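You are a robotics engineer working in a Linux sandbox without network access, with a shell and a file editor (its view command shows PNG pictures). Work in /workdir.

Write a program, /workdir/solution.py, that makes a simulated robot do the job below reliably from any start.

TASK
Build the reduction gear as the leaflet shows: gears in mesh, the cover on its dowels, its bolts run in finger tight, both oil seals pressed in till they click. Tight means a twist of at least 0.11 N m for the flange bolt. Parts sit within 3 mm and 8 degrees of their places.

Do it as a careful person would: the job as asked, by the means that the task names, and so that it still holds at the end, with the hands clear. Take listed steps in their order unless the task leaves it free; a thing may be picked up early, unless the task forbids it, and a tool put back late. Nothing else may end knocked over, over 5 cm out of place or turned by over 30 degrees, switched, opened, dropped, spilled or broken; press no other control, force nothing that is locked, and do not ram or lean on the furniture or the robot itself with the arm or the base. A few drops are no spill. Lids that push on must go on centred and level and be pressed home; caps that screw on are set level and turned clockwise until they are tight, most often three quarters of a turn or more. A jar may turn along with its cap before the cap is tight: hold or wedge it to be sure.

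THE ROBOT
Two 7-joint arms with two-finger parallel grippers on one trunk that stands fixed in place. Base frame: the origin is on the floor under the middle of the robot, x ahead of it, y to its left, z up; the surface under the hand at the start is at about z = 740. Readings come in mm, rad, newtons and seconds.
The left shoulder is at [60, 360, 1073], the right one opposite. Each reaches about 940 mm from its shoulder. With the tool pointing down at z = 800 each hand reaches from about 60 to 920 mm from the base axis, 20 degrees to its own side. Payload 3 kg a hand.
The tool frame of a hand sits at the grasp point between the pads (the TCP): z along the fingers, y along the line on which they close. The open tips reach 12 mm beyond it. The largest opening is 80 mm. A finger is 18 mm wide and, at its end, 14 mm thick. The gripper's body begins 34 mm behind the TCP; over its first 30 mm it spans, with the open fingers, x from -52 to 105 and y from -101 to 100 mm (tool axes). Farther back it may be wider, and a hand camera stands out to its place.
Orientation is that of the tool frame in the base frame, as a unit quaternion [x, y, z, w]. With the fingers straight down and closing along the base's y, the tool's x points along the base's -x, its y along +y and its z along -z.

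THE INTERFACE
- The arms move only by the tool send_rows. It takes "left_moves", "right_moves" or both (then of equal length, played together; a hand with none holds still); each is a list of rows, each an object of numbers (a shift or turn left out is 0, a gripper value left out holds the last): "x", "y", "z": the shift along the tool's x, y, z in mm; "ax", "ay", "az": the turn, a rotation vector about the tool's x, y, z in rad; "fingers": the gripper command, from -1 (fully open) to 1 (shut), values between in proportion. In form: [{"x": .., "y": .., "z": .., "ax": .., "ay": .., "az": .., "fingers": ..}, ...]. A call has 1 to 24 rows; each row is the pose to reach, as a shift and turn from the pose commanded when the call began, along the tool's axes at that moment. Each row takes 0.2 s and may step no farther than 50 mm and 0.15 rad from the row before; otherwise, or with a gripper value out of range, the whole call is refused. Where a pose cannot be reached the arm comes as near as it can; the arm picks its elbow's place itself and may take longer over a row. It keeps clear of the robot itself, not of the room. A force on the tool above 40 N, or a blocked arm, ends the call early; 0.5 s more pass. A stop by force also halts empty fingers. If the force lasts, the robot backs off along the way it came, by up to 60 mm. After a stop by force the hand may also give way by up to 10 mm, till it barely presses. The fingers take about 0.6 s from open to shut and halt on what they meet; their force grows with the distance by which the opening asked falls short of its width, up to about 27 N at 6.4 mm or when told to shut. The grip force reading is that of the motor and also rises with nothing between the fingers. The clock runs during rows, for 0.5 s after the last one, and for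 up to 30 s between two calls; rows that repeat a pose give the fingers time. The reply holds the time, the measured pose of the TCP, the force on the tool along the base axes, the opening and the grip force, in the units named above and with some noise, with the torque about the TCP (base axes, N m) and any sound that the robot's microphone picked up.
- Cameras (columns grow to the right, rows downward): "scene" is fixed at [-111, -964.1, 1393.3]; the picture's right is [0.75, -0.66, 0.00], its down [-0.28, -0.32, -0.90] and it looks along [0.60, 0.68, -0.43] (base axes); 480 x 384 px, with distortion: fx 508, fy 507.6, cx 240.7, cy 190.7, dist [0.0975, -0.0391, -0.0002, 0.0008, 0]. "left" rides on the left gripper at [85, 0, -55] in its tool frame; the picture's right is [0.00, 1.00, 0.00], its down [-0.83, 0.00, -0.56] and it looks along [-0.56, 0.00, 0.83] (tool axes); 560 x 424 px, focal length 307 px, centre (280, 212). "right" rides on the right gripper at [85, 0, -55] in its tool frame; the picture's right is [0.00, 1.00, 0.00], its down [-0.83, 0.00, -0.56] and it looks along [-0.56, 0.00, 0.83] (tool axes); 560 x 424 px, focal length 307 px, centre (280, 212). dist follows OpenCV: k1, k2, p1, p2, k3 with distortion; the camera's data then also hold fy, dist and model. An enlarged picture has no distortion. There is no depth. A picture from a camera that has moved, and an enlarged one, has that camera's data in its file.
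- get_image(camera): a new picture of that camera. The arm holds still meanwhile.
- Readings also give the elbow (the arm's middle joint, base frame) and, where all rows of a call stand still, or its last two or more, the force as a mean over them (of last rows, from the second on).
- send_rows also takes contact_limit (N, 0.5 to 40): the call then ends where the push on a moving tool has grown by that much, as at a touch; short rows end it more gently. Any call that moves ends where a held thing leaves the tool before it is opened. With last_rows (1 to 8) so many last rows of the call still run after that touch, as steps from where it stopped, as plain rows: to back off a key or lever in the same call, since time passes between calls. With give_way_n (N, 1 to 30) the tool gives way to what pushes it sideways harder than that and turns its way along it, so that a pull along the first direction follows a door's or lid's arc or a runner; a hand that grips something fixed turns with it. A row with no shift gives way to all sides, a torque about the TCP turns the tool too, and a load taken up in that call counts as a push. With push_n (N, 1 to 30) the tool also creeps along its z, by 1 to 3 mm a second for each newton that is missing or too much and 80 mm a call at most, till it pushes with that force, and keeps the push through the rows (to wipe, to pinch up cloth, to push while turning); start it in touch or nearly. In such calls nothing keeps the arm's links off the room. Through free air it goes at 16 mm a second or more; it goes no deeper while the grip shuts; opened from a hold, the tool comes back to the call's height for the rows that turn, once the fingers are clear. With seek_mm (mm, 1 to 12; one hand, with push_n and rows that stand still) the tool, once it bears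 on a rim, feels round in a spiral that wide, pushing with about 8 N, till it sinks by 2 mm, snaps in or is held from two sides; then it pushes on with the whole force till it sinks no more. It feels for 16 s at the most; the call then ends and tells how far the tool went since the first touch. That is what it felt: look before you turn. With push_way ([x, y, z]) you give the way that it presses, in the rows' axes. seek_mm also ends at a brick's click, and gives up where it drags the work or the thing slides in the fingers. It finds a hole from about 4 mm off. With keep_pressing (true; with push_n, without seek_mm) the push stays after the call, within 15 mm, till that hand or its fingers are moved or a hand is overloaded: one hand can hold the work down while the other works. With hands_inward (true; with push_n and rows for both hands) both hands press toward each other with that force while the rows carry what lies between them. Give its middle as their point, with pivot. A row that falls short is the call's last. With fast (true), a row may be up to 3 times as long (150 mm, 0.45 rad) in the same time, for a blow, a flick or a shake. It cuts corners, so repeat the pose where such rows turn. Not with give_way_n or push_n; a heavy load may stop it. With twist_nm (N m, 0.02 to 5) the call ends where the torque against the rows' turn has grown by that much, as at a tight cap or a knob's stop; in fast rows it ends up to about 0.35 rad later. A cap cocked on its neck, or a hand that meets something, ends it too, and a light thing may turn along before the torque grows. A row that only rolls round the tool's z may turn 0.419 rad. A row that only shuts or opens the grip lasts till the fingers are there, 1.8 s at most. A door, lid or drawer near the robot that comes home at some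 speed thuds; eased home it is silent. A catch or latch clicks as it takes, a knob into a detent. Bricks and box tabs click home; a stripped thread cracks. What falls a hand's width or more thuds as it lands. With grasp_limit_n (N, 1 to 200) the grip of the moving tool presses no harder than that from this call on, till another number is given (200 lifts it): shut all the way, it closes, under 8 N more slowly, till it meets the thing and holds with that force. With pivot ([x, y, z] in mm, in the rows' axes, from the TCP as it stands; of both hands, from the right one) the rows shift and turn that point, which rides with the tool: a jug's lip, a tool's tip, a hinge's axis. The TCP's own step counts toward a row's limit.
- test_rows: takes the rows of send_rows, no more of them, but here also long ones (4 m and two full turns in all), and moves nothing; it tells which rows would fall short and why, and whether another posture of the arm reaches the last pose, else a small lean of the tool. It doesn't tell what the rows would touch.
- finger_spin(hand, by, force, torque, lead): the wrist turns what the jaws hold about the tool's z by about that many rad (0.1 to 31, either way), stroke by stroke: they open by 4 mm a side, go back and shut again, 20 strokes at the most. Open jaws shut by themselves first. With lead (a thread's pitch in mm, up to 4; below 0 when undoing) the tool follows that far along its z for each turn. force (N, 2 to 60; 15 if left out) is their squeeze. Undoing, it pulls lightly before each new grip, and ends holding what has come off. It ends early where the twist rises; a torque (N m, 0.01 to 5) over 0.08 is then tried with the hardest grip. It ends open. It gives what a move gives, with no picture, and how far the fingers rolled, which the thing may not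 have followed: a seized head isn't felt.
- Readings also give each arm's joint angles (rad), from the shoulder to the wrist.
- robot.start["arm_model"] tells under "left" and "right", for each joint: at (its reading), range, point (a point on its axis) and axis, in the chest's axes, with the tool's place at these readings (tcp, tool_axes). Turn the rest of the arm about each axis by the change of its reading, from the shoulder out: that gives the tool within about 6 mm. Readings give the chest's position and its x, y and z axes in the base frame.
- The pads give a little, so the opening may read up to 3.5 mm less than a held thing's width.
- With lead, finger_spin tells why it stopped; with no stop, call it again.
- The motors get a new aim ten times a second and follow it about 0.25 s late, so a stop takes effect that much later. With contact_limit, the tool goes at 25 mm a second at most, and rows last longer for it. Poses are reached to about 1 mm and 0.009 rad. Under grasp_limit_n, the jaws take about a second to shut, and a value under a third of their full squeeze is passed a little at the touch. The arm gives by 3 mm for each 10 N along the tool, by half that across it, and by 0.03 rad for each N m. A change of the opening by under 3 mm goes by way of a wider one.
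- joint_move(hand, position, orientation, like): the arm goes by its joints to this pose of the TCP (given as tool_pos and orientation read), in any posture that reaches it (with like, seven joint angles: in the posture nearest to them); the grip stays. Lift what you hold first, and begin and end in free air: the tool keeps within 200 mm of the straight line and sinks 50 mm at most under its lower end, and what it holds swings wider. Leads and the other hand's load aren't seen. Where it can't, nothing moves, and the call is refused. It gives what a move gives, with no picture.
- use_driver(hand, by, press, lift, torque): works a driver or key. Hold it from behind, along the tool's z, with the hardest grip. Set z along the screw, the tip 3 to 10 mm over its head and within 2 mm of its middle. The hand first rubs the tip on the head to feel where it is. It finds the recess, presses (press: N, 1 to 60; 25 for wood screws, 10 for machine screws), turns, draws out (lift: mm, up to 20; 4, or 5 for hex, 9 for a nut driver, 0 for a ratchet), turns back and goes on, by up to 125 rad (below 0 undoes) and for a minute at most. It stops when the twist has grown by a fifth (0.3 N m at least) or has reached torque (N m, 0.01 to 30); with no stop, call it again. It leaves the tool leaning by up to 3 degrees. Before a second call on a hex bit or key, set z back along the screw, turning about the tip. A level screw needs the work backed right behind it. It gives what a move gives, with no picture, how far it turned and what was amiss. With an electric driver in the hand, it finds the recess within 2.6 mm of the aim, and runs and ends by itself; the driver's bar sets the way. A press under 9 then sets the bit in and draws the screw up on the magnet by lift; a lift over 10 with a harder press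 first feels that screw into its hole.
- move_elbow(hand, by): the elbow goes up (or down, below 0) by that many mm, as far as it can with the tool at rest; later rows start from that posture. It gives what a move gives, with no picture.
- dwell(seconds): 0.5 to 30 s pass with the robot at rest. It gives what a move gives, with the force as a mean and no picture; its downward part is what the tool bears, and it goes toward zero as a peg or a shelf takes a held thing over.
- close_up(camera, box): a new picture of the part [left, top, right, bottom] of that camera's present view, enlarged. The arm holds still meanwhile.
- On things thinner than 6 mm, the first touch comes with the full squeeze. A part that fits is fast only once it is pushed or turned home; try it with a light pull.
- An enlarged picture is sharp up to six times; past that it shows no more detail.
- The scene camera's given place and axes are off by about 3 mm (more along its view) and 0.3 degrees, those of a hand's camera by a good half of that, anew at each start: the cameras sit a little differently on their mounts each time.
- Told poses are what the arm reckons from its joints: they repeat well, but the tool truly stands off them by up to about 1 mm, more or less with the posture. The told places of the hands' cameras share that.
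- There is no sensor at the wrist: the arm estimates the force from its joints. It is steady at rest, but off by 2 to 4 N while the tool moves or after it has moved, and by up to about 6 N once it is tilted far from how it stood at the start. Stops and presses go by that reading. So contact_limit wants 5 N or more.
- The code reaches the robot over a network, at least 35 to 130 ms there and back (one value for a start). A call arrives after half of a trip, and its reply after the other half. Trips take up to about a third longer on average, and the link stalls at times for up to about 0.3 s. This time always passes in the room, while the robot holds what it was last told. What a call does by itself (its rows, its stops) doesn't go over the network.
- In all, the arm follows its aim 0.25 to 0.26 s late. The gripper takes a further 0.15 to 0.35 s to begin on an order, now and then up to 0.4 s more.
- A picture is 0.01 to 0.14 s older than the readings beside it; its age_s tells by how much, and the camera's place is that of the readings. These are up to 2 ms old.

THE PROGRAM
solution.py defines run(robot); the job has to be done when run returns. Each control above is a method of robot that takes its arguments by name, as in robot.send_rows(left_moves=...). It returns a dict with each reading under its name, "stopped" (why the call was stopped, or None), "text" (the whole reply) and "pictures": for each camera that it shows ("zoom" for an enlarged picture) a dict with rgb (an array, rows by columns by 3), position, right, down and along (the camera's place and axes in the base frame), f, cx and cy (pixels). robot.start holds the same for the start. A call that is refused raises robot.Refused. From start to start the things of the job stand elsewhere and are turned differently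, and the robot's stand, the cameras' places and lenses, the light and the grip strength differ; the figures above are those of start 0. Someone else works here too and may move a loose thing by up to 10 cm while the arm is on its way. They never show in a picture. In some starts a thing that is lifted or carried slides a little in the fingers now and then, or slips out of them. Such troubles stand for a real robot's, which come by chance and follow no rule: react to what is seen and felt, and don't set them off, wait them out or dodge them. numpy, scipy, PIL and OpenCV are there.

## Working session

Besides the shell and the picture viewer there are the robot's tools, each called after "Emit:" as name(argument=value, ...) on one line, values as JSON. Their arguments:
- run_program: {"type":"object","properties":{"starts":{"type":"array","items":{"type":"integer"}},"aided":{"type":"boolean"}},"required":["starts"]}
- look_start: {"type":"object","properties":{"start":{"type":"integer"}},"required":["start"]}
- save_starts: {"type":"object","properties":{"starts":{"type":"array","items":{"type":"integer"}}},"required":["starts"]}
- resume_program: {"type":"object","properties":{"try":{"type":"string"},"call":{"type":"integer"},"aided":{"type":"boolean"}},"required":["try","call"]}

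Start 0 reads:
time_s: 0.0
left_tool_pos: [530.8, 188.8, 1002.2]
left_orientation: [0.0, 1.0, 0.0, 0.0]
left_ft_force: [0.0, 0.0, 0.0]
left_torque: [0.0, 0.0, 0.0]
left_finger_gap: 80.0
left_gripper_force: 0.1
left_joint angles: [0.248, -0.052, 0.099, 2.321, 0.007, 0.873, 0.344]
left_elbow: [121.1, 336.0, 1393.0]
right_tool_pos: [639.6, -226.2, 999.4]
right_orientation: [-0.001, 1.0, 0.001, 0.0]
right_ft_force: [0.0, 0.0, 0.0]
right_torque: [0.0, 0.0, 0.0]
right_finger_gap: 80.0
right_gripper_force: 0.0
right_joint angles: [0.147, 0.213, 0.084, 1.984, -0.021, 0.944, 0.239]
right_elbow: [205.1, -332.0, 1363.9]
chest position: [-0.0, 0.0, 1073.0]
chest axes: [[1.0, 0.0, 0.0], [0.0, 1.0, 0.0], [0.0, 0.0, 1.0]]
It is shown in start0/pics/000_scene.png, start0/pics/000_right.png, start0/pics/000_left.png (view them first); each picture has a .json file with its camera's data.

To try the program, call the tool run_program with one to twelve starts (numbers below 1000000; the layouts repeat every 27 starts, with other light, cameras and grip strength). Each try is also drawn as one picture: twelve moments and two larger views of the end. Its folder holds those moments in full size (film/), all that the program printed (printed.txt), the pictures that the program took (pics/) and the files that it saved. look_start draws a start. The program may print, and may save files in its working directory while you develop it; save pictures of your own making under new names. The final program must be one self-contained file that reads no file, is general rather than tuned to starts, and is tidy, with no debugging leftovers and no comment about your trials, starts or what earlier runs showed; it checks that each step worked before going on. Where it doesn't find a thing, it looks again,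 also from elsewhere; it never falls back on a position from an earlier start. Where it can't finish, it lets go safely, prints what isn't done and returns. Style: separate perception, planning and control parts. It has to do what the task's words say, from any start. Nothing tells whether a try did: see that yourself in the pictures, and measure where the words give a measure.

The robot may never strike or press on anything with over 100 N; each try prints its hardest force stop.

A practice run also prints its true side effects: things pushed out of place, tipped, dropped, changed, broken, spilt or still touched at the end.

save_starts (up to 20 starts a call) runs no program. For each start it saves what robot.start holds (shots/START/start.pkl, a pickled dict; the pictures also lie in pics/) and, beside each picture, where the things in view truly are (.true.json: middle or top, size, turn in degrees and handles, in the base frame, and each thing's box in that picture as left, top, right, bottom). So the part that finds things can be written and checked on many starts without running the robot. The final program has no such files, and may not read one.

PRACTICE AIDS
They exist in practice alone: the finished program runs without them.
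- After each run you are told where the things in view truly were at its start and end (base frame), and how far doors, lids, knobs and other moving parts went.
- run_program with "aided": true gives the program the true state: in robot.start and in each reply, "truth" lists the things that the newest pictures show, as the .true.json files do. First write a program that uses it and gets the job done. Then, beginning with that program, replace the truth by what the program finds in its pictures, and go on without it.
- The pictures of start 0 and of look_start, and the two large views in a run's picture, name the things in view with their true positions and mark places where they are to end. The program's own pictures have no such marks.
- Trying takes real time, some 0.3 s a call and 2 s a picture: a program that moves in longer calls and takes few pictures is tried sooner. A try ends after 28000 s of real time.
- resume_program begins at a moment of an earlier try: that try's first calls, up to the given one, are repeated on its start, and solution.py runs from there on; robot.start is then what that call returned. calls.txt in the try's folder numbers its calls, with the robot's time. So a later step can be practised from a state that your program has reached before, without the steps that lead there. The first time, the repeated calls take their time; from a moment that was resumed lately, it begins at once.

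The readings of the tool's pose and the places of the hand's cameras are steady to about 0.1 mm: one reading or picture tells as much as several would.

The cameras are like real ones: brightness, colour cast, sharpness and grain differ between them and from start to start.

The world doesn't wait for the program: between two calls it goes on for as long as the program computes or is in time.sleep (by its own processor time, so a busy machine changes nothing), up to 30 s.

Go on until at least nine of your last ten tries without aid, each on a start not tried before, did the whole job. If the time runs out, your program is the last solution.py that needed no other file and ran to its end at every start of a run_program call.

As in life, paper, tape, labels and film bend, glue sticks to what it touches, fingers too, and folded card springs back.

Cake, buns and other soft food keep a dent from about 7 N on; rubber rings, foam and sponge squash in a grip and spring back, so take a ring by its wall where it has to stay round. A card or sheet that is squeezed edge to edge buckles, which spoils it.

```bash
cd /workdir && ls -laR . | head -60 && cat start0/pics/*.json; nproc; free -g; python3 -c "import numpy, scipy, cv2, PIL; print(numpy.__version__, scipy.__version__, cv2.__version__, PIL.__version__)"; python3 --version
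```

```text
.:
total 16
drwxr-xr-x  4 agent agent 4096 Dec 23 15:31 .
drwxr-xr-x 22 root  root  4096 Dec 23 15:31 ..
drwxr-xr-x  2 agent agent 4096 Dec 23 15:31 pics
drwxr-xr-x  3 agent agent 4096 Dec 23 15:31 start0

./pics:
total 8
drwxr-xr-x 2 agent agent 4096 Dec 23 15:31 .
drwxr-xr-x 4 agent agent 4096 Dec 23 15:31 ..

./start0:
total 12
drwxr-xr-x 3 agent agent 4096 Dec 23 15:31 .
drwxr-xr-x 4 agent agent 4096 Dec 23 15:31 ..
drwxr-xr-x 2 agent agent 4096 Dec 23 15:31 pics

./start0/pics:
total 888
drwxr-xr-x 2 agent agent   4096 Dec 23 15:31 .
drwxr-xr-x 3 agent agent   4096 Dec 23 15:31 ..
-rw-r--r-- 1 agent agent    190 Jan  1  1970 000_left.json
-rw-r--r-- 1 agent agent 291334 Jan  1  1970 000_left.png
-rw-r--r-- 1 agent agent    195 Jan  1  1970 000_right.json
-rw-r--r-- 1 agent agent 294709 Jan  1  1970 000_right.png
-rw-r--r-- 1 agent agent    275 Jan  1  1970 000_scene.json
-rw-r--r-- 1 agent agent 298827 Jan  1  1970 000_scene.png
{"position": [445.7, 189.1, 1057.3], "right": [0.0009, 1.0, 0.0007], "down": [0.8279, -0.0012, 0.5609], "along": [0.5609, 0.0, -0.8279], "f": 307.4, "cx": 280.0, "cy": 212.0, "age_s": 0.043}{"position": [553.8, -226.2, 1054.1], "right": [-0.0005, 1.0, 0.0018], "down": [0.8278, -0.0005, 0.5611], "along": [0.5611, 0.0018, -0.8278], "f": 307.4, "cx": 280.0, "cy": 212.0, "age_s": 0.025}{"position": [-111.0, -964.1, 1393.3], "right": [0.752, -0.6591, 0.0], "down": [-0.283, -0.3229, -0.9031], "along": [0.5953, 0.6792, -0.4294], "f": 508.0, "cx": 240.7, "cy": 190.7, "fy": 507.6, "dist": [0.0975, -0.0391, -0.0002, 0.0008, 0], "model": "radial", "age_s": 0.028}2
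               total        used        free      shared  buff/cache   available
Mem:               3           0           3           0           0           3
Swap:              0           0           0
2.3.5 1.16.1 4.12.0 12.3.0
Python 3.13.15
```

View /workdir/start0/pics/000_scene.png

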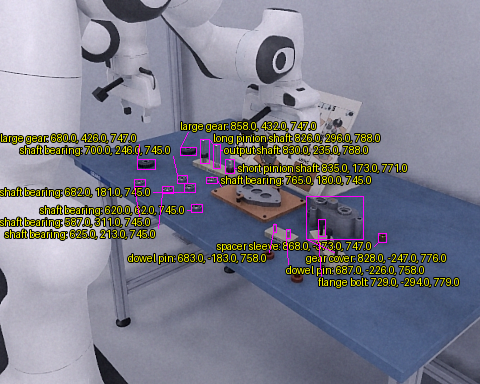

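View /workdir/start0/pics/000_right.png

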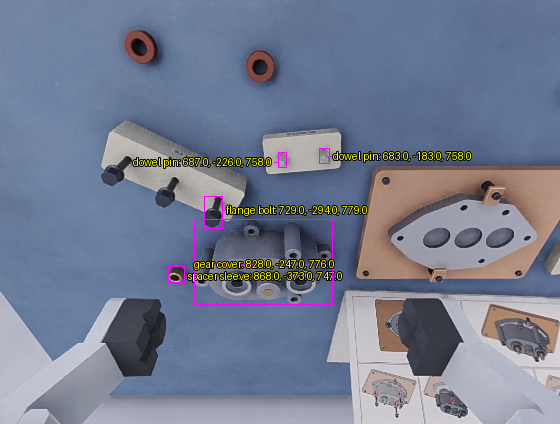

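View /workdir/start0/pics/000_left.png

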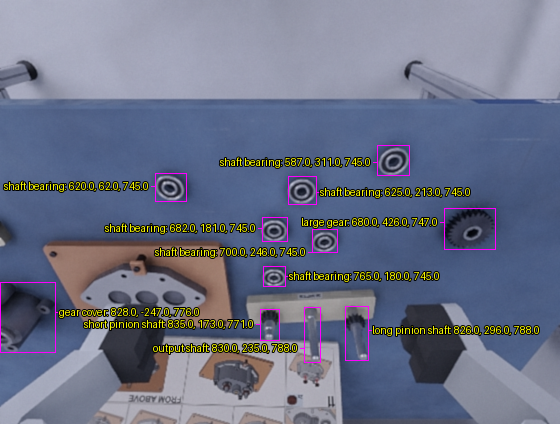

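Emit:
save_starts(starts=[0,1,2,3,4,5,6,7,8,9,10,11,12,13,14,15,16,17,18,19])

```text
shots/0: start.pkl, pics/000_scene.true.json, pics/000_right.true.json, pics/000_left.true.json
shots/1: start.pkl, pics/000_scene.true.json, pics/000_right.true.json, pics/000_left.true.json
shots/2: start.pkl, pics/000_scene.true.json, pics/000_right.true.json, pics/000_left.true.json
shots/3: start.pkl, pics/000_scene.true.json, pics/000_right.true.json, pics/000_left.true.json
shots/4: start.pkl, pics/000_scene.true.json, pics/000_right.true.json, pics/000_left.true.json
shots/5: start.pkl, pics/000_scene.true.json, pics/000_right.true.json, pics/000_left.true.json
shots/6: start.pkl, pics/000_scene.true.json, pics/000_right.true.json, pics/000_left.true.json
shots/7: start.pkl, pics/000_scene.true.json, pics/000_right.true.json, pics/000_left.true.json
shots/8: start.pkl, pics/000_scene.true.json, pics/000_right.true.json, pics/000_left.true.json
shots/9: start.pkl, pics/000_scene.true.json, pics/000_right.true.json, pics/000_left.true.json
shots/10: start.pkl, pics/000_scene.true.json, pics/000_right.true.json, pics/000_left.true.json
shots/11: start.pkl, pics/000_scene.true.json, pics/000_right.true.json, pics/000_left.true.json
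shots/12: start.pkl, pics/000_scene.true.json, pics/000_right.true.json, pics/000_left.true.json
shots/13: start.pkl, pics/000_scene.true.json, pics/000_right.true.json, pics/000_left.true.json
shots/14: start.pkl, pics/000_scene.true.json, pics/000_right.true.json, pics/000_left.true.json
shots/15: start.pkl, pics/000_scene.true.json, pics/000_right.true.json, pics/000_left.true.json
shots/16: start.pkl, pics/000_scene.true.json, pics/000_right.true.json, pics/000_left.true.json
shots/17: start.pkl, pics/000_scene.true.json, pics/000_right.true.json, pics/000_left.true.json
shots/18: start.pkl, pics/000_scene.true.json, pics/000_right.true.json, pics/000_left.true.json
shots/19: start.pkl, pics/000_scene.true.json, pics/000_right.true.json, pics/000_left.true.json
```

Emit:
look_start(start=1)

```text
time_s: 0.0
left_tool_pos: [658.0, 223.6, 1026.7]
left_orientation: [0.0, 1.0, 0.001, 0.001]
left_ft_force: [0.0, 0.0, 0.0]
left_torque: [0.0, 0.0, 0.0]
left_finger_gap: 79.9
left_gripper_force: 0.0
left_joint angles: [0.134, 0.236, 0.096, 1.878, -0.03, 1.028, 0.244]
left_elbow: [210.8, 330.9, 1361.0]
right_tool_pos: [574.8, -255.6, 1018.6]
right_orientation: [-0.001, 1.0, 0.0, -0.001]
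right_ft_force: [0.0, 0.0, 0.0]
right_torque: [0.0, 0.0, 0.0]
right_finger_gap: 79.9
right_gripper_force: 0.1
right_joint angles: [0.122, -0.005, 0.077, 2.218, 0.0, 0.93, 0.197]
right_elbow: [139.1, -344.1, 1389.0]
chest position: [0.1, 0.0, 1073.0]
chest axes: [[1.0, 0.0, 0.0], [0.0, 1.0, 0.0], [0.0, 0.0, 1.0]]
pictures: runs/002_start1/pics/000_scene.png, runs/002_start1/pics/000_right.png, runs/002_start1/pics/000_left.png
```

```bash
cd /workdir && ls shots/0 shots/0/pics && for c in scene right left; do echo $c; python3 -c "
import json
d=json.load(open('shots/0/pics/000_$c.true.json'))
print(type(d))
for t in (d if isinstance(d,list) else [d]): print(json.dumps(t))
"; done; python3 -c "
import pickle
d=pickle.load(open('shots/0/start.pkl','rb'))
for k,v in d.items():
    if k!='pictures': print(k, repr(v)[:3000])
    else:
        for c,p in v.items(): print(c,{a:(b if a!='rgb' else b.shape) for a,b in p.items()})
"
```

```text
shots/0:
pics
start.pkl

shots/0/pics:
000_left.json
000_left.png
000_left.true.json
000_right.json
000_right.png
000_right.true.json
000_scene.json
000_scene.png
000_scene.true.json
scene
<class 'dict'>
{"time_s": 0.0, "things": [{"name": "shaft bearing", "centre": [620.0, 62.0, 745.0], "size": [32.0, 32.0, 10.0], "yaw": -61.0, "tilt": 0, "foot_top_z": [740.0, 750.0], "box": [191, 204, 202, 212]}, {"name": "shaft bearing", "centre": [682.0, 181.0, 745.0], "size": [32.0, 32.0, 10.0], "yaw": -107.0, "tilt": 0, "foot_top_z": [740.0, 750.0], "box": [184, 183, 195, 192]}, {"name": "shaft bearing", "centre": [765.0, 180.0, 745.0], "size": [32.0, 32.0, 10.0], "yaw": -81.0, "tilt": 0, "foot_top_z": [740.0, 750.0], "box": [206, 177, 217, 183]}, {"name": "shaft bearing", "centre": [700.0, 246.0, 745.0], "size": [32.0, 32.0, 10.0], "yaw": -123.0, "tilt":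 0, "foot_top_z": [740.0, 750.0], "box": [177, 175, 187, 183]}, {"name": "shaft bearing", "centre": [587.0, 311.0, 745.0], "size": [32.0, 32.0, 10.0], "yaw": -123.0, "tilt": 0, "foot_top_z": [740.0, 750.0], "box": [134, 179, 145, 186]}, {"name": "shaft bearing", "centre": [625.0, 213.0, 745.0], "size": [32.0, 32.0, 10.0], "yaw": -109.0, "tilt": 0, "foot_top_z": [740.0, 750.0], "box": [162, 186, 173, 193]}, {"name": "long pinion shaft", "centre": [826.0, 296.0, 788.0], "size": [27.0, 27.0, 88.0], "yaw": -86.0, "tilt": 0, "foot_top_z": [744.0, 832.0], "box": [200, 139, 209, 163]}, {"name": "short pinion shaft", "centre": [835.0, 173.0, 771.0], "size": [27.0, 27.0, 53.0], "yaw": -86.0, "tilt": 0, "foot_top_z": [744.0, 797.0], "box": [225, 159, 234, 173]}, {"name": "output shaft", "centre": [830.0, 235.0, 788.0], "size": [20.0, 20.0, 88.0], "yaw": -86.0, "tilt": 0, "foot_top_z": [744.0, 832.0], "box": [213, 144, 220, 168]}, {"name": "large gear", "centre": [680.0, 426.0, 747.0], "size": [56.0, 55.0, 15.0], "yaw": -55.0, "tilt": 0, "foot_top_z": [740.0, 755.0], "box": [137, 159, 155, 169]}, {"name": "large gear", "centre": [858.0, 432.0, 747.0], "size": [56.0, 55.0, 15.0], "yaw": -112.0, "tilt": 0, "foot_top_z": [740.0, 755.0], "box": [180, 147, 196, 155]}, {"name": "spacer sleeve", "centre": [868.0, -373.0, 747.0], "size": [18.0, 18.0, 15.0], "yaw": -71.0, "tilt": 0, "foot_top_z": [740.0, 755.0], "box": [378, 233, 386, 242]}, {"name": "gear cover", "centre": [828.0, -247.0, 776.0], "size": [173.0, 100.0, 72.0], "yaw": -88.0, "tilt": 0, "foot_top_z": [740.0, 812.0], "box": [306, 196, 363, 239]}, {"name": "dowel pin", "centre": [683.0, -183.0, 758.0], "size": [8.0, 8.0, 28.0], "yaw": -85.0, "tilt": 0, "foot_top_z": [744.0, 772.0], "box": [273, 224, 276, 232]}, {"name": "dowel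 pin", "centre": [687.0, -226.0, 758.0], "size": [8.0, 8.0, 28.0], "yaw": -85.0, "tilt": 0, "foot_top_z": [744.0, 772.0], "box": [286, 229, 290, 238]}, {"name": "flange bolt", "centre": [729.0, -294.0, 779.0], "size": [17.0, 17.0, 70.0], "yaw": -119.0, "tilt": 0, "foot_top_z": [744.0, 814.0], "box": [318, 219, 325, 236]}]}
right
<class 'dict'>
{"time_s": 0.0, "things": [{"name": "shaft bearing", "centre": [620.0, 62.0, 745.0], "size": [32.0, 32.0, 10.0], "yaw": -61.0, "tilt": 0, "foot_top_z": [740.0, 750.0]}, {"name": "shaft bearing", "centre": [682.0, 181.0, 745.0], "size": [32.0, 32.0, 10.0], "yaw": -107.0, "tilt": 0, "foot_top_z": [740.0, 750.0]}, {"name": "shaft bearing", "centre": [765.0, 180.0, 745.0], "size": [32.0, 32.0, 10.0], "yaw": -81.0, "tilt": 0, "foot_top_z": [740.0, 750.0]}, {"name": "shaft bearing", "centre": [700.0, 246.0, 745.0], "size": [32.0, 32.0, 10.0], "yaw": -123.0, "tilt": 0, "foot_top_z": [740.0, 750.0]}, {"name": "shaft bearing", "centre": [587.0, 311.0, 745.0], "size": [32.0, 32.0, 10.0], "yaw": -123.0, "tilt": 0, "foot_top_z": [740.0, 750.0]}, {"name": "shaft bearing", "centre": [625.0, 213.0, 745.0], "size": [32.0, 32.0, 10.0], "yaw": -109.0, "tilt": 0, "foot_top_z": [740.0, 750.0]}, {"name": "long pinion shaft", "centre": [826.0, 296.0, 788.0], "size": [27.0, 27.0, 88.0], "yaw": -86.0, "tilt": 0, "foot_top_z": [744.0, 832.0]}, {"name": "short pinion shaft", "centre": [835.0, 173.0, 771.0], "size": [27.0, 27.0, 53.0], "yaw": -86.0, "tilt": 0, "foot_top_z": [744.0, 797.0]}, {"name": "output shaft", "centre": [830.0, 235.0, 788.0], "size": [20.0, 20.0, 88.0], "yaw": -86.0, "tilt": 0, "foot_top_z": [744.0, 832.0]}, {"name": "large gear", "centre": [680.0, 426.0, 747.0], "size": [56.0, 55.0, 15.0], "yaw": -55.0, "tilt": 0, "foot_top_z": [740.0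, 755.0]}, {"name": "large gear", "centre": [858.0, 432.0, 747.0], "size": [56.0, 55.0, 15.0], "yaw": -112.0, "tilt": 0, "foot_top_z": [740.0, 755.0]}, {"name": "spacer sleeve", "centre": [868.0, -373.0, 747.0], "size": [18.0, 18.0, 15.0], "yaw": -71.0, "tilt": 0, "foot_top_z": [740.0, 755.0], "box": [168, 266, 184, 282]}, {"name": "gear cover", "centre": [828.0, -247.0, 776.0], "size": [173.0, 100.0, 72.0], "yaw": -88.0, "tilt": 0, "foot_top_z": [740.0, 812.0], "box": [194, 219, 332, 304]}, {"name": "dowel pin", "centre": [683.0, -183.0, 758.0], "size": [8.0, 8.0, 28.0], "yaw": -85.0, "tilt": 0, "foot_top_z": [744.0, 772.0], "box": [319, 148, 329, 163]}, {"name": "dowel pin", "centre": [687.0, -226.0, 758.0], "size": [8.0, 8.0, 28.0], "yaw": -85.0, "tilt": 0, "foot_top_z": [744.0, 772.0], "box": [278, 152, 286, 167]}, {"name": "flange bolt", "centre": [729.0, -294.0, 779.0], "size": [17.0, 17.0, 70.0], "yaw": -119.0, "tilt": 0, "foot_top_z": [744.0, 814.0], "box": [204, 196, 222, 228]}]}
left
<class 'dict'>
{"time_s": 0.0, "things": [{"name": "shaft bearing", "centre": [620.0, 62.0, 745.0], "size": [32.0, 32.0, 10.0], "yaw": -61.0, "tilt": 0, "foot_top_z": [740.0, 750.0], "box": [155, 173, 186, 201]}, {"name": "shaft bearing", "centre": [682.0, 181.0, 745.0], "size": [32.0, 32.0, 10.0], "yaw": -107.0, "tilt": 0, "foot_top_z": [740.0, 750.0], "box": [262, 217, 287, 241]}, {"name": "shaft bearing", "centre": [765.0, 180.0, 745.0], "size": [32.0, 32.0, 10.0], "yaw": -81.0, "tilt": 0, "foot_top_z": [740.0, 750.0], "box": [263, 266, 285, 286]}, {"name": "shaft bearing", "centre": [700.0, 246.0, 745.0], "size": [32.0, 32.0, 10.0], "yaw": -123.0, "tilt": 0, "foot_top_z": [740.0, 750.0], "box": [312, 229, 337, 252]}, {"name": "shaft bearing", "centre": [587.0, 311.0, 745.0], "size":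 [32.0, 32.0, 10.0], "yaw": -123.0, "tilt": 0, "foot_top_z": [740.0, 750.0], "box": [377, 145, 409, 175]}, {"name": "shaft bearing", "centre": [625.0, 213.0, 745.0], "size": [32.0, 32.0, 10.0], "yaw": -109.0, "tilt": 0, "foot_top_z": [740.0, 750.0], "box": [288, 176, 316, 204]}, {"name": "long pinion shaft", "centre": [826.0, 296.0, 788.0], "size": [27.0, 27.0, 88.0], "yaw": -86.0, "tilt": 0, "foot_top_z": [744.0, 832.0], "box": [345, 306, 368, 360]}, {"name": "short pinion shaft", "centre": [835.0, 173.0, 771.0], "size": [27.0, 27.0, 53.0], "yaw": -86.0, "tilt": 0, "foot_top_z": [744.0, 797.0], "box": [260, 309, 279, 340]}, {"name": "output shaft", "centre": [830.0, 235.0, 788.0], "size": [20.0, 20.0, 88.0], "yaw": -86.0, "tilt": 0, "foot_top_z": [744.0, 832.0], "box": [304, 307, 320, 362]}, {"name": "large gear", "centre": [680.0, 426.0, 747.0], "size": [56.0, 55.0, 15.0], "yaw": -55.0, "tilt": 0, "foot_top_z": [740.0, 755.0], "box": [444, 208, 495, 249]}, {"name": "large gear", "centre": [858.0, 432.0, 747.0], "size": [56.0, 55.0, 15.0], "yaw": -112.0, "tilt": 0, "foot_top_z": [740.0, 755.0]}, {"name": "spacer sleeve", "centre": [868.0, -373.0, 747.0], "size": [18.0, 18.0, 15.0], "yaw": -71.0, "tilt": 0, "foot_top_z": [740.0, 755.0]}, {"name": "gear cover", "centre": [828.0, -247.0, 776.0], "size": [173.0, 100.0, 72.0], "yaw": -88.0, "tilt": 0, "foot_top_z": [740.0, 812.0], "box": [0, 282, 55, 352]}, {"name": "dowel pin", "centre": [683.0, -183.0, 758.0], "size": [8.0, 8.0, 28.0], "yaw": -85.0, "tilt": 0, "foot_top_z": [744.0, 772.0]}, {"name": "dowel pin", "centre": [687.0, -226.0, 758.0], "size": [8.0, 8.0, 28.0], "yaw": -85.0, "tilt": 0, "foot_top_z": [744.0, 772.0]}, {"name": "flange bolt", "centre": [729.0, -294.0, 779.0], "size": [17.0, 17.0, 70.0], "yaw": -119.0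, "tilt": 0, "foot_top_z": [744.0, 814.0]}]}
stopped None
text 'time_s: 0.0\nleft_tool_pos: [530.8, 188.8, 1002.2]\nleft_orientation: [0.0, 1.0, 0.0, 0.0]\nleft_ft_force: [0.0, 0.0, 0.0]\nleft_torque: [0.0, 0.0, 0.0]\nleft_finger_gap: 80.0\nleft_gripper_force: 0.1\nleft_joint angles: [0.248, -0.052, 0.099, 2.321, 0.007, 0.873, 0.344]\nleft_elbow: [121.1, 336.0, 1393.0]\nright_tool_pos: [639.6, -226.2, 999.4]\nright_orientation: [-0.001, 1.0, 0.001, 0.0]\nright_ft_force: [0.0, 0.0, 0.0]\nright_torque: [0.0, 0.0, 0.0]\nright_finger_gap: 80.0\nright_gripper_force: 0.0\nright_joint angles: [0.147, 0.213, 0.084, 1.984, -0.021, 0.944, 0.239]\nright_elbow: [205.1, -332.0, 1363.9]\nchest position: [-0.0, 0.0, 1073.0]\nchest axes: [[1.0, 0.0, 0.0], [0.0, 1.0, 0.0], [0.0, 0.0, 1.0]]'
time_s 0.0
left_tool_pos [530.8, 188.8, 1002.2]
left_orientation [0.0, 1.0, 0.0, 0.0]
left_ft_force [0.0, 0.0, 0.0]
left_torque [0.0, 0.0, 0.0]
left_finger_gap 80.0
left_gripper_force 0.1
left_joint angles [0.248, -0.052, 0.099, 2.321, 0.007, 0.873, 0.344]
left_elbow [121.1, 336.0, 1393.0]
right_tool_pos [639.6, -226.2, 999.4]
right_orientation [-0.001, 1.0, 0.001, 0.0]
right_ft_force [0.0, 0.0, 0.0]
right_torque [0.0, 0.0, 0.0]
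right_finger_gap 80.0
right_gripper_force 0.0
right_joint angles [0.147, 0.213, 0.084, 1.984, -0.021, 0.944, 0.239]
right_elbow [205.1, -332.0, 1363.9]
chest position [-0.0, 0.0, 1073.0]
chest axes [[1.0, 0.0, 0.0], [0.0, 1.0, 0.0], [0.0, 0.0, 1.0]]
scene {'position': array([-111. , -964.1, 1393.3]), 'right': array([ 0.752 , -0.6591,  0.    ]), 'down': array([-0.283 , -0.3229, -0.9031]), 'along': array([ 0.5953,  0.6792, -0.4294]), 'f': 508.0, 'cx': 240.7, 'cy': 190.7, 'fy': 507.6, 'dist': array([ 0.0975, -0.0391, -0.0002,  0.0008,  0.    ]), 'model': 'radial', 'age_s': 0.028, 'rgb': (384, 480, 3)}
right {'position': array([ 553.8, -226.2, 1054.1]), 'right': array([-5.0e-04,  1.0e+00,  1.8e-03]), 'down': array([ 8.278e-01, -5.000e-04,  5.611e-01]), 'along': array([ 0.5611,  0.0018, -0.8278]), 'f': 307.4, 'cx': 280.0, 'cy': 212.0, 'age_s': 0.025, 'rgb': (424, 560, 3)}
left {'position': array([ 445.7,  189.1, 1057.3]), 'right': array([9.e-04, 1.e+00, 7.e-04]), 'down': array([ 0.8279, -0.0012,  0.5609]), 'along': array([ 0.5609,  0.    , -0.8279]), 'f': 307.4, 'cx': 280.0, 'cy': 212.0, 'age_s': 0.043, 'rgb': (424, 560, 3)}
arm_model {'left': {'at': [0.24836, -0.05253, 0.09983, 2.32111, 0.00716, 0.87336, 0.34313], 'range': [[-2.86234, 2.86234], [-1.72788, 1.72788], [-2.86234, 2.86234], [0.10472, 3.03687], [-2.86234, 2.86234], [-0.57596, 3.12414], [-3.64774, 2.07694]], 'point': [[60.0, 360.0, 0.0], [60.0, 360.0, 0.0], [43.9, 364.1, 315.6], [121.4, 336.0, 319.9], [448.1, 218.4, 136.3], [448.1, 218.4, 136.3], [530.8, 188.8, 29.2]], 'axis': [[0.0, 0.0, -1.0], [0.2458, 0.9693, 0.0], [0.0509, -0.0129, -0.9986], [0.3411, 0.94, 0.0052], [-0.7213, 0.2581, 0.6427], [0.3368, 0.9416, -0.0002], [0.0007, 0.0, 1.0]], 'slides': [False, False, False, False, False, False, False], 'tcp': [530.8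, 188.8, -70.8], 'tool_axes': [[-1.0, 0.0003, 0.0007], [0.0003, 1.0, 0.0], [-0.0007, 0.0, -1.0]]}, 'right': {'at': [0.14713, 0.21293, 0.08325, 1.98444, -0.02042, 0.9451, 0.23946], 'range': [[-2.86234, 2.86234], [-1.72788, 1.72788], [-2.86234, 2.86234], [0.10472, 3.03687], [-2.86234, 2.86234], [-0.57596, 3.12414], [-3.64774, 2.07694]], 'point': [[60.0, -360.0, 0.0], [60.0, -360.0, 0.0], [126.1, -350.2, 308.9], [204.6, -331.6, 291.5], [554.1, -247.5, 133.4], [554.1, -247.5, 133.4], [639.6, -226.4, 26.4]], 'axis': [[0.0, 0.0, 1.0], [-0.1467, 0.9892, 0.0], [0.2091, 0.031, 0.9774], [-0.2265, 0.9739, 0.0176], [0.7871, 0.1936, -0.5857], [-0.2382, 0.9712, 0.001], [-0.0003, 0.001, -1.0]], 'slides': [False, False, False, False, False, False, False], 'tcp': [639.5, -226.3, -73.6], 'tool_axes': [[-1.0, -0.001, 0.0003], [-0.001, 1.0, 0.001], [-0.0003, 0.001, -1.0]]}}
```

View /workdir/runs/002_start1/pics/000_scene.png

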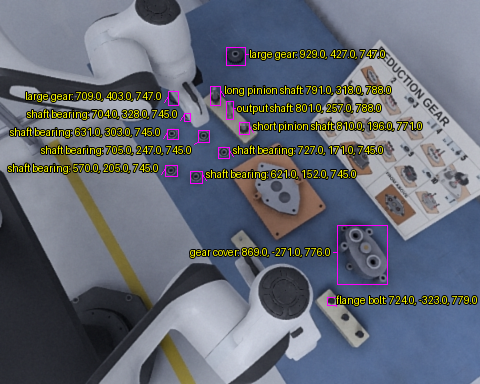

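```bash
cd /workdir && mkdir -p dev && cat > dev/montage.py <<'E'
import pickle,numpy as np,cv2
from PIL import Image
for k,rng in enumerate([range(0,4),range(4,8),range(8,12)]):
    rows=[]
    for s in rng:
        d=pickle.load(open(f'shots/{s}/start.pkl','rb'))
        ims=[]
        for c in ['scene','right','left']:
            im=d['pictures'][c]['rgb']
            o=np.zeros((424,560,3),np.uint8); o[:im.shape[0],:im.shape[1]]=im[:424,:560]
            ims.append(o)
        rows.append(np.hstack(ims))
    Image.fromarray(np.vstack(rows)).save(f'dev/m{k}.png')
E
python3 dev/montage.py; python3 - <<'E'
import json,pickle,numpy as np
for s in range(20):
    d=pickle.load(open(f'shots/{s}/start.pkl','rb'))
    t=json.load(open(f'shots/{s}/pics/000_scene.true.json'))['things']
    print(s,d['left_tool_pos'],d['right_tool_pos'],d['chest position'],{c:(d['pictures'][c]['rgb'].shape,d['pictures'][c]['f']) for c in d['pictures']}, np.round(d['pictures']['scene']['position']))
    print('   ',' | '.join(f"{x['name'].split()[-1][:4]} {x['centre'][0]:.0f},{x['centre'][1]:.0f},{x['centre'][2]:.0f}"+(f" y{x['yaw']:.0f}" if 'cover' in x['name'] else '') for x in t))
E
```

```text
0 [530.8, 188.8, 1002.2] [639.6, -226.2, 999.4] [-0.0, 0.0, 1073.0] {'scene': ((384, 480, 3), 508.0), 'right': ((424, 560, 3), 307.4), 'left': ((424, 560, 3), 307.4)} [-111. -964. 1393.]
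    bear 620,62,745 | bear 682,181,745 | bear 765,180,745 | bear 700,246,745 | bear 587,311,745 | bear 625,213,745 | shaf 826,296,788 | shaf 835,173,771 | shaf 830,235,788 | gear 680,426,747 | gear 858,432,747 | slee 868,-373,747 | cove 828,-247,776 y-88 | pin 683,-183,758 | pin 687,-226,758 | bolt 729,-294,779
1 [658.0, 223.6, 1026.7] [574.8, -255.6, 1018.6] [0.1, 0.0, 1073.0] {'scene': ((384, 480, 3), 425.1), 'right': ((424, 560, 3), 307.4), 'left': ((424, 560, 3), 307.4)} [ 499. -266. 1866.]
    bear 621,152,745 | bear 727,171,745 | bear 570,205,745 | bear 705,247,745 | bear 631,303,745 | bear 704,328,745 | shaf 791,318,788 | shaf 810,196,771 | shaf 801,257,788 | gear 709,403,747 | gear 929,427,747 | slee 706,-260,747 | cove 869,-271,776 y-94 | pin 627,-69,758 | pin 632,-113,758 | bolt 724,-323,779
2 [556.9, 192.3, 1081.8] [549.6, -181.7, 987.1] [0.1, 0.1, 1072.9] {'scene': ((384, 480, 3), 410.2), 'right': ((424, 560, 3), 307.4), 'left': ((424, 560, 3), 307.4)} [ 369.  758. 1363.]
    bear 671,158,745 | bear 650,100,745 | bear 594,199,745 | bear 669,250,745 | bear 615,285,745 | bear 688,316,745 | shaf 798,313,788 | shaf 842,197,771 | shaf 820,255,788 | gear 682,397,747 | gear 797,398,747 | slee 827,-424,747 | cove 842,-253,776 y-83 | pin 671,-176,758 | pin 646,-212,758 | bolt 690,-326,779
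3 [520.2, 233.6, 993.0] [645.6, -236.4, 994.8] [0.1, 0.0, 1072.8] {'scene': ((384, 480, 3), 387.5), 'right': ((424, 560, 3), 307.4), 'left': ((424, 560, 3), 307.4)} [ 576.  846. 1430.]
    bear 630,64,745 | bear 672,134,745 | bear 658,253,745 | bear 636,200,745 | bear 592,275,745 | bear 704,324,745 | shaf 813,286,788 | shaf 809,162,771 | shaf 811,224,788 | gear 629,426,747 | gear 838,421,747 | slee 855,-424,747 | cove 865,-270,776 y-93 | pin 620,-170,758 | pin 618,-214,758 | bolt 739,-335,779
4 [521.5, 180.1, 987.1] [608.7, -306.2, 1063.3] [-0.1, -0.2, 1073.1] {'scene': ((384, 480, 3), 409.8), 'right': ((424, 560, 3), 307.4), 'left': ((424, 560, 3), 307.4)} [ 555.  838. 1453.]
    bear 632,142,745 | bear 615,84,745 | bear 640,212,745 | bear 707,175,745 | bear 618,301,745 | bear 699,235,745 | shaf 796,303,788 | shaf 832,185,771 | shaf 814,244,788 | gear 669,371,747 | gear 875,444,747 | slee 873,-370,747 | cove 844,-243,776 y-104 | pin 579,-129,758 | pin 589,-172,758 | bolt 703,-266,779
5 [460.3, 257.7, 1018.4] [589.2, -283.2, 1002.6] [-0.0, 0.0, 1073.0] {'scene': ((384, 480, 3), 462.4), 'right': ((424, 560, 3), 307.4), 'left': ((424, 560, 3), 307.4)} [ 471.  201. 1875.]
    bear 666,92,745 | bear 697,162,745 | bear 582,94,745 | bear 644,172,745 | bear 586,312,745 | bear 685,234,745 | shaf 817,317,788 | shaf 799,195,771 | shaf 808,256,788 | gear 613,405,747 | gear 904,415,747 | slee 825,-401,747 | cove 865,-247,776 y-98 | pin 626,-134,758 | pin 606,-173,758 | bolt 676,-296,779
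6 [453.7, 239.2, 999.7] [568.5, -241.2, 1020.3] [0.0, -0.0, 1073.0] {'scene': ((384, 480, 3), 391.5), 'right': ((424, 560, 3), 307.4), 'left': ((424, 560, 3), 307.4)} [ 410.  685. 1616.]
    bear 609,153,745 | bear 630,95,745 | bear 707,153,745 | bear 691,225,745 | bear 569,217,745 | bear 725,299,745 | shaf 807,315,788 | shaf 845,197,771 | shaf 826,256,788 | gear 625,389,747 | gear 832,442,747 | slee 874,-410,747 | cove 842,-264,776 y-82 | pin 681,-181,758 | pin 701,-220,758 | bolt 735,-315,779
7 [636.8, 216.8, 1017.5] [541.0, -163.9, 1050.3] [-0.0, -0.1, 1073.1] {'scene': ((384, 480, 3), 508.0), 'right': ((424, 560, 3), 307.4), 'left': ((424, 560, 3), 307.4)} [  176. -1295.  1912.]
    bear 582,28,745 | bear 666,120,745 | bear 671,186,745 | bear 604,120,745 | bear 673,342,745 | bear 603,293,745 | shaf 883,289,788 | shaf 824,180,771 | shaf 853,235,788 | gear 688,437,747 | gear 845,421,747 | slee 691,-304,747 | cove 888,-251,776 y-95 | pin 694,-157,758 | pin 686,-200,758 | bolt 782,-241,779
8 [515.1, 242.4, 1000.7] [537.5, -162.2, 1077.0] [-0.1, -0.1, 1073.2] {'scene': ((384, 480, 3), 375.5), 'right': ((424, 560, 3), 307.4), 'left': ((424, 560, 3), 307.4)} [ 620.  811. 1461.]
    bear 637,181,745 | bear 624,115,745 | bear 579,235,745 | bear 731,243,745 | bear 670,336,745 | bear 754,175,745 | shaf 856,292,788 | shaf 835,170,771 | shaf 845,231,788 | gear 694,431,747 | gear 876,415,747 | slee 744,-411,747 | cove 881,-250,776 y-71 | pin 574,-99,758 | pin 588,-141,758 | bolt 730,-216,779
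9 [564.5, 239.4, 1053.0] [531.4, -169.7, 1032.6] [-0.0, -0.1, 1072.8] {'scene': ((384, 480, 3), 480.3), 'right': ((424, 560, 3), 307.4), 'left': ((424, 560, 3), 307.4)} [ 346. -876. 1114.]
    bear 645,170,745 | bear 743,175,745 | bear 573,114,745 | bear 718,236,745 | bear 614,249,745 | bear 685,293,745 | shaf 843,315,788 | shaf 832,192,771 | shaf 838,253,788 | gear 705,438,747 | gear 921,385,747 | slee 735,-378,747 | cove 876,-256,776 y-88 | pin 654,-89,758 | pin 670,-130,758 | bolt 742,-190,779
10 [647.9, 227.8, 1079.6] [489.8, -268.1, 992.1] [-0.1, 0.1, 1073.0] {'scene': ((384, 480, 3), 433.3), 'right': ((424, 560, 3), 307.4), 'left': ((424, 560, 3), 307.4)} [ 375.  662. 1502.]
    bear 600,128,745 | bear 597,41,745 | bear 622,212,745 | bear 760,157,745 | bear 683,177,745 | bear 751,246,745 | shaf 839,312,788 | shaf 845,188,771 | shaf 842,250,788 | gear 605,382,747 | gear 688,412,747 | slee 766,-319,747 | cove 846,-269,776 y-92 | pin 632,-179,758 | pin 609,-217,758 | bolt 713,-308,779
11 [487.9, 218.4, 1034.7] [634.8, -286.2, 1057.0] [-0.0, 0.1, 1073.2] {'scene': ((384, 480, 3), 442.8), 'right': ((424, 560, 3), 307.4), 'left': ((424, 560, 3), 307.4)} [ 459.  250. 1845.]
    bear 673,119,745 | bear 639,32,745 | bear 634,211,745 | bear 856,219,745 | bear 574,188,745 | bear 714,193,745 | shaf 785,285,788 | shaf 783,161,771 | shaf 784,223,788 | gear 595,369,747 | gear 914,343,747 | slee 725,-255,747 | cove 852,-238,776 y-73 | pin 597,-75,758 | pin 622,-111,758 | bolt 734,-339,779
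12 [486.7, 284.8, 1008.9] [540.7, -183.6, 1013.6] [-0.1, -0.1, 1072.9] {'scene': ((384, 480, 3), 508.0), 'right': ((424, 560, 3), 307.4), 'left': ((424, 560, 3), 307.4)} [ 387.  782. 1962.]
    bear 646,81,745 | bear 681,163,745 | bear 617,212,745 | bear 727,220,745 | bear 593,307,745 | bear 659,304,745 | shaf 869,298,788 | shaf 824,183,771 | shaf 846,241,788 | gear 712,431,747 | gear 811,433,747 | slee 720,-325,747 | cove 894,-242,776 y-86 | pin 639,-72,758 | pin 649,-115,758 | bolt 760,-176,779
13 [513.5, 182.0, 989.2] [567.4, -189.1, 1001.4] [-0.2, 0.1, 1073.0] {'scene': ((384, 480, 3), 422.9), 'right': ((424, 560, 3), 307.4), 'left': ((424, 560, 3), 307.4)} [ 463.  783. 1534.]
    bear 584,61,745 | bear 612,117,745 | bear 647,245,745 | bear 660,180,745 | bear 735,253,745 | bear 602,171,745 | shaf 804,304,788 | shaf 810,180,771 | shaf 807,242,788 | gear 675,387,747 | gear 915,415,747 | slee 800,-382,747 | cove 854,-254,776 y-120 | pin 700,-180,758 | pin 680,-219,758 | bolt 723,-329,779
14 [567.7, 294.4, 1010.7] [552.6, -259.0, 1027.9] [0.1, 0.0, 1073.0] {'scene': ((384, 480, 3), 508.0), 'right': ((424, 560, 3), 307.4), 'left': ((424, 560, 3), 307.4)} [  198. -1012.  1600.]
    bear 619,83,745 | bear 668,140,745 | bear 618,218,745 | bear 704,206,745 | bear 665,315,745 | bear 727,317,745 | shaf 869,309,788 | shaf 811,199,771 | shaf 840,254,788 | gear 590,400,747 | gear 860,402,747 | slee 848,-413,747 | cove 819,-232,776 y-90 | pin 614,-123,758 | pin 622,-166,758 | bolt 729,-283,779
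15 [583.4, 237.3, 1078.2] [594.2, -301.5, 1028.3] [0.1, -0.1, 1073.0] {'scene': ((384, 480, 3), 422.5), 'right': ((424, 560, 3), 307.4), 'left': ((424, 560, 3), 307.4)} [ 358.  750. 1462.]
    bear 632,48,745 | bear 684,162,745 | bear 588,225,745 | bear 711,250,745 | bear 624,293,745 | bear 616,164,745 | shaf 794,308,788 | shaf 807,185,771 | shaf 800,247,788 | gear 657,429,747 | gear 909,361,747 | slee 848,-419,747 | cove 844,-263,776 y-88 | pin 618,-160,758 | pin 619,-204,758 | bolt 716,-289,779
16 [618.2, 248.8, 1093.9] [642.5, -276.7, 1047.5] [0.2, -0.1, 1072.9] {'scene': ((384, 480, 3), 399.9), 'right': ((424, 560, 3), 307.4), 'left': ((424, 560, 3), 307.4)} [ 542. -197. 1792.]
    bear 641,112,745 | bear 700,157,745 | bear 624,176,745 | bear 711,216,745 | bear 585,299,745 | bear 735,303,745 | shaf 825,324,788 | shaf 799,203,771 | shaf 812,263,788 | gear 627,370,747 | gear 711,376,747 | slee 747,-330,747 | cove 881,-259,776 y-92 | pin 576,-52,758 | pin 572,-96,758 | bolt 732,-177,779
17 [489.6, 208.7, 1049.3] [548.0, -194.9, 1001.5] [-0.1, -0.1, 1073.0] {'scene': ((384, 480, 3), 375.9), 'right': ((424, 560, 3), 307.4), 'left': ((424, 560, 3), 307.4)} [ 580.  777. 1533.]
    bear 661,97,745 | bear 778,163,745 | bear 578,176,745 | bear 684,199,745 | bear 589,291,745 | bear 732,333,745 | shaf 842,314,788 | shaf 839,190,771 | shaf 841,252,788 | gear 710,435,747 | gear 794,439,747 | slee 912,-392,747 | cove 860,-244,776 y-68 | pin 610,-57,758 | pin 627,-97,758 | bolt 702,-268,779
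18 [493.1, 167.1, 992.4] [488.5, -215.0, 1091.7] [0.0, 0.0, 1073.1] {'scene': ((384, 480, 3), 508.0), 'right': ((424, 560, 3), 307.4), 'left': ((424, 560, 3), 307.4)} [  253. -1008.  1605.]
    bear 640,87,745 | bear 652,179,745 | bear 574,194,745 | bear 715,204,745 | bear 573,278,745 | bear 746,308,745 | shaf 825,309,788 | shaf 820,186,771 | shaf 823,248,788 | gear 584,355,747 | gear 674,390,747 | slee 900,-371,747 | cove 836,-233,776 y-90 | pin 624,-159,758 | pin 632,-203,758 | bolt 682,-275,779
19 [485.8, 205.1, 1009.9] [553.3, -222.6, 1081.7] [0.1, -0.0, 1072.9] {'scene': ((384, 480, 3), 351.7), 'right': ((424, 560, 3), 307.4), 'left': ((424, 560, 3), 307.4)} [ 581.  698. 1620.]
    bear 584,78,745 | bear 665,175,745 | bear 590,209,745 | bear 685,238,745 | bear 661,325,745 | bear 720,347,745 | shaf 805,312,788 | shaf 799,188,771 | shaf 802,250,788 | gear 694,439,747 | gear 878,419,747 | slee 789,-426,747 | cove 886,-281,776 y-98 | pin 612,-171,758 | pin 638,-206,758 | bolt 733,-227,779
```

View /workdir/dev/m0.png

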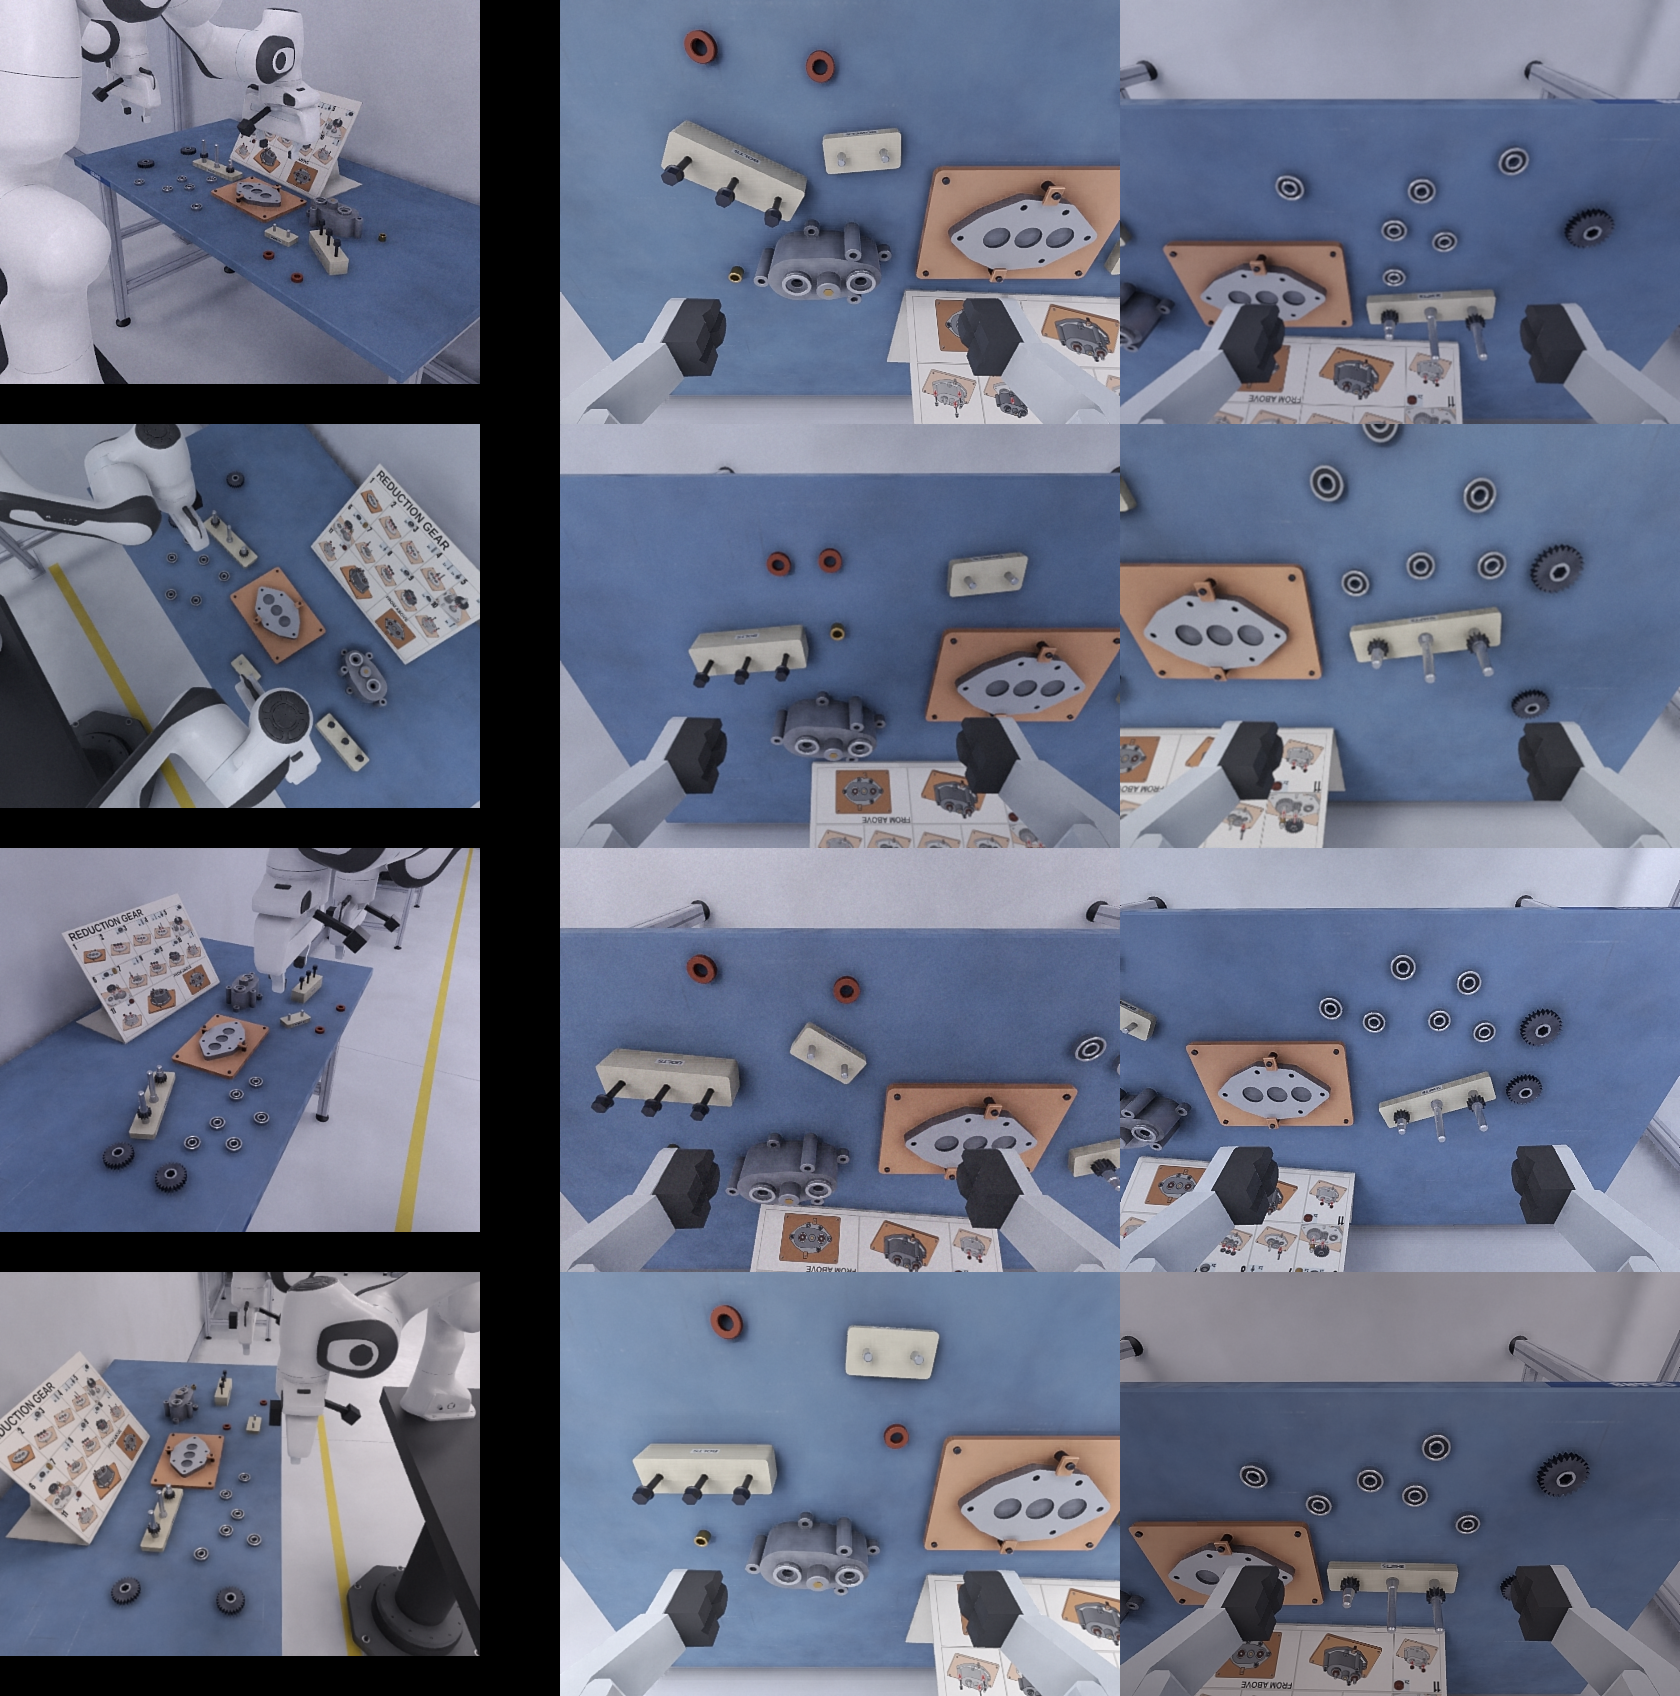

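```bash
cd /workdir && cat > dev/base.py <<'E'
import numpy as np, cv2, pickle
from scipy.spatial.transform import Rotation as Rot
from PIL import Image
DOWN=Rot.from_quat([0,1,0,0])
def ori(yaw=0,pitch=0):
    return Rot.from_euler('z',yaw,degrees=True)*Rot.from_euler('y',-pitch,degrees=True)*DOWN
class Arm:
    def __init__(s,robot,name):
        s.r=robot;s.n=name;s.sync(robot.start)
    def sync(s,rep):
        s.p=np.array(rep[s.n+'_tool_pos'],float);s.R=Rot.from_quat(rep[s.n+'_orientation'])
    def move(s,p,R=None,fingers=None,step=45,**kw):
        R=s.R if R is None else R
        p=np.array(p,float)
        d=s.R.inv().apply(p-s.p);rv=(s.R.inv()*R).as_rotvec()
        n=int(max(1,np.ceil(np.linalg.norm(d)/step),np.ceil(np.linalg.norm(rv)/0.14)))
        if n>24:
            s.move((s.p+p)/2,s.R*Rot.from_rotvec(rv/2),fingers,step,**kw);return s.move(p,R,fingers,step,**kw)
        rows=[]
        for i in range(1,n+1):
            t=i/n;row=dict(zip(['x','y','z','ax','ay','az'],map(float,[*(d*t),*(rv*t)])))
            if fingers is not None: row['fingers']=fingers
            rows.append(row)
        rep=s.r.send_rows(**{s.n+'_moves':rows},**kw)
        s.p=p;s.R=R
        if rep['stopped']: print('STOP',rep['stopped']); s.sync(rep)
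        return rep
def save(pic,name):
    Image.fromarray(pic['rgb']).save(name+'.png');pickle.dump(pic,open(name+'.pkl','wb'))
E
cat dev/base.py > solution.py; cat >> solution.py <<'E'
def run(robot):
    print([m for m in dir(robot) if not m.startswith('_')])
    print(robot.start.get('truth'))
    R=Arm(robot,'right');L=Arm(robot,'left')
    L.move([500,350,1000])
    rep=R.move([760,-30,1000],ori(0,20))
    print(rep['text'],rep.keys(),rep['pictures'].keys())
    rep=robot.get_image(camera='right');print(rep['text'])
    save(rep['pictures']['right'],'leaf')
    for i,box in enumerate([[0,0,560,424],[100,100,280,260],[280,100,460,260],[100,230,280,390],[280,230,460,390]]):
        rep=robot.close_up(camera='right',box=box);z=rep['pictures']['zoom'];print(rep['text'],{k:(v if k!='rgb' else v.shape) for k,v in z.items()})
        save(z,f'z{i}')
E
```

```text
(no output)
```

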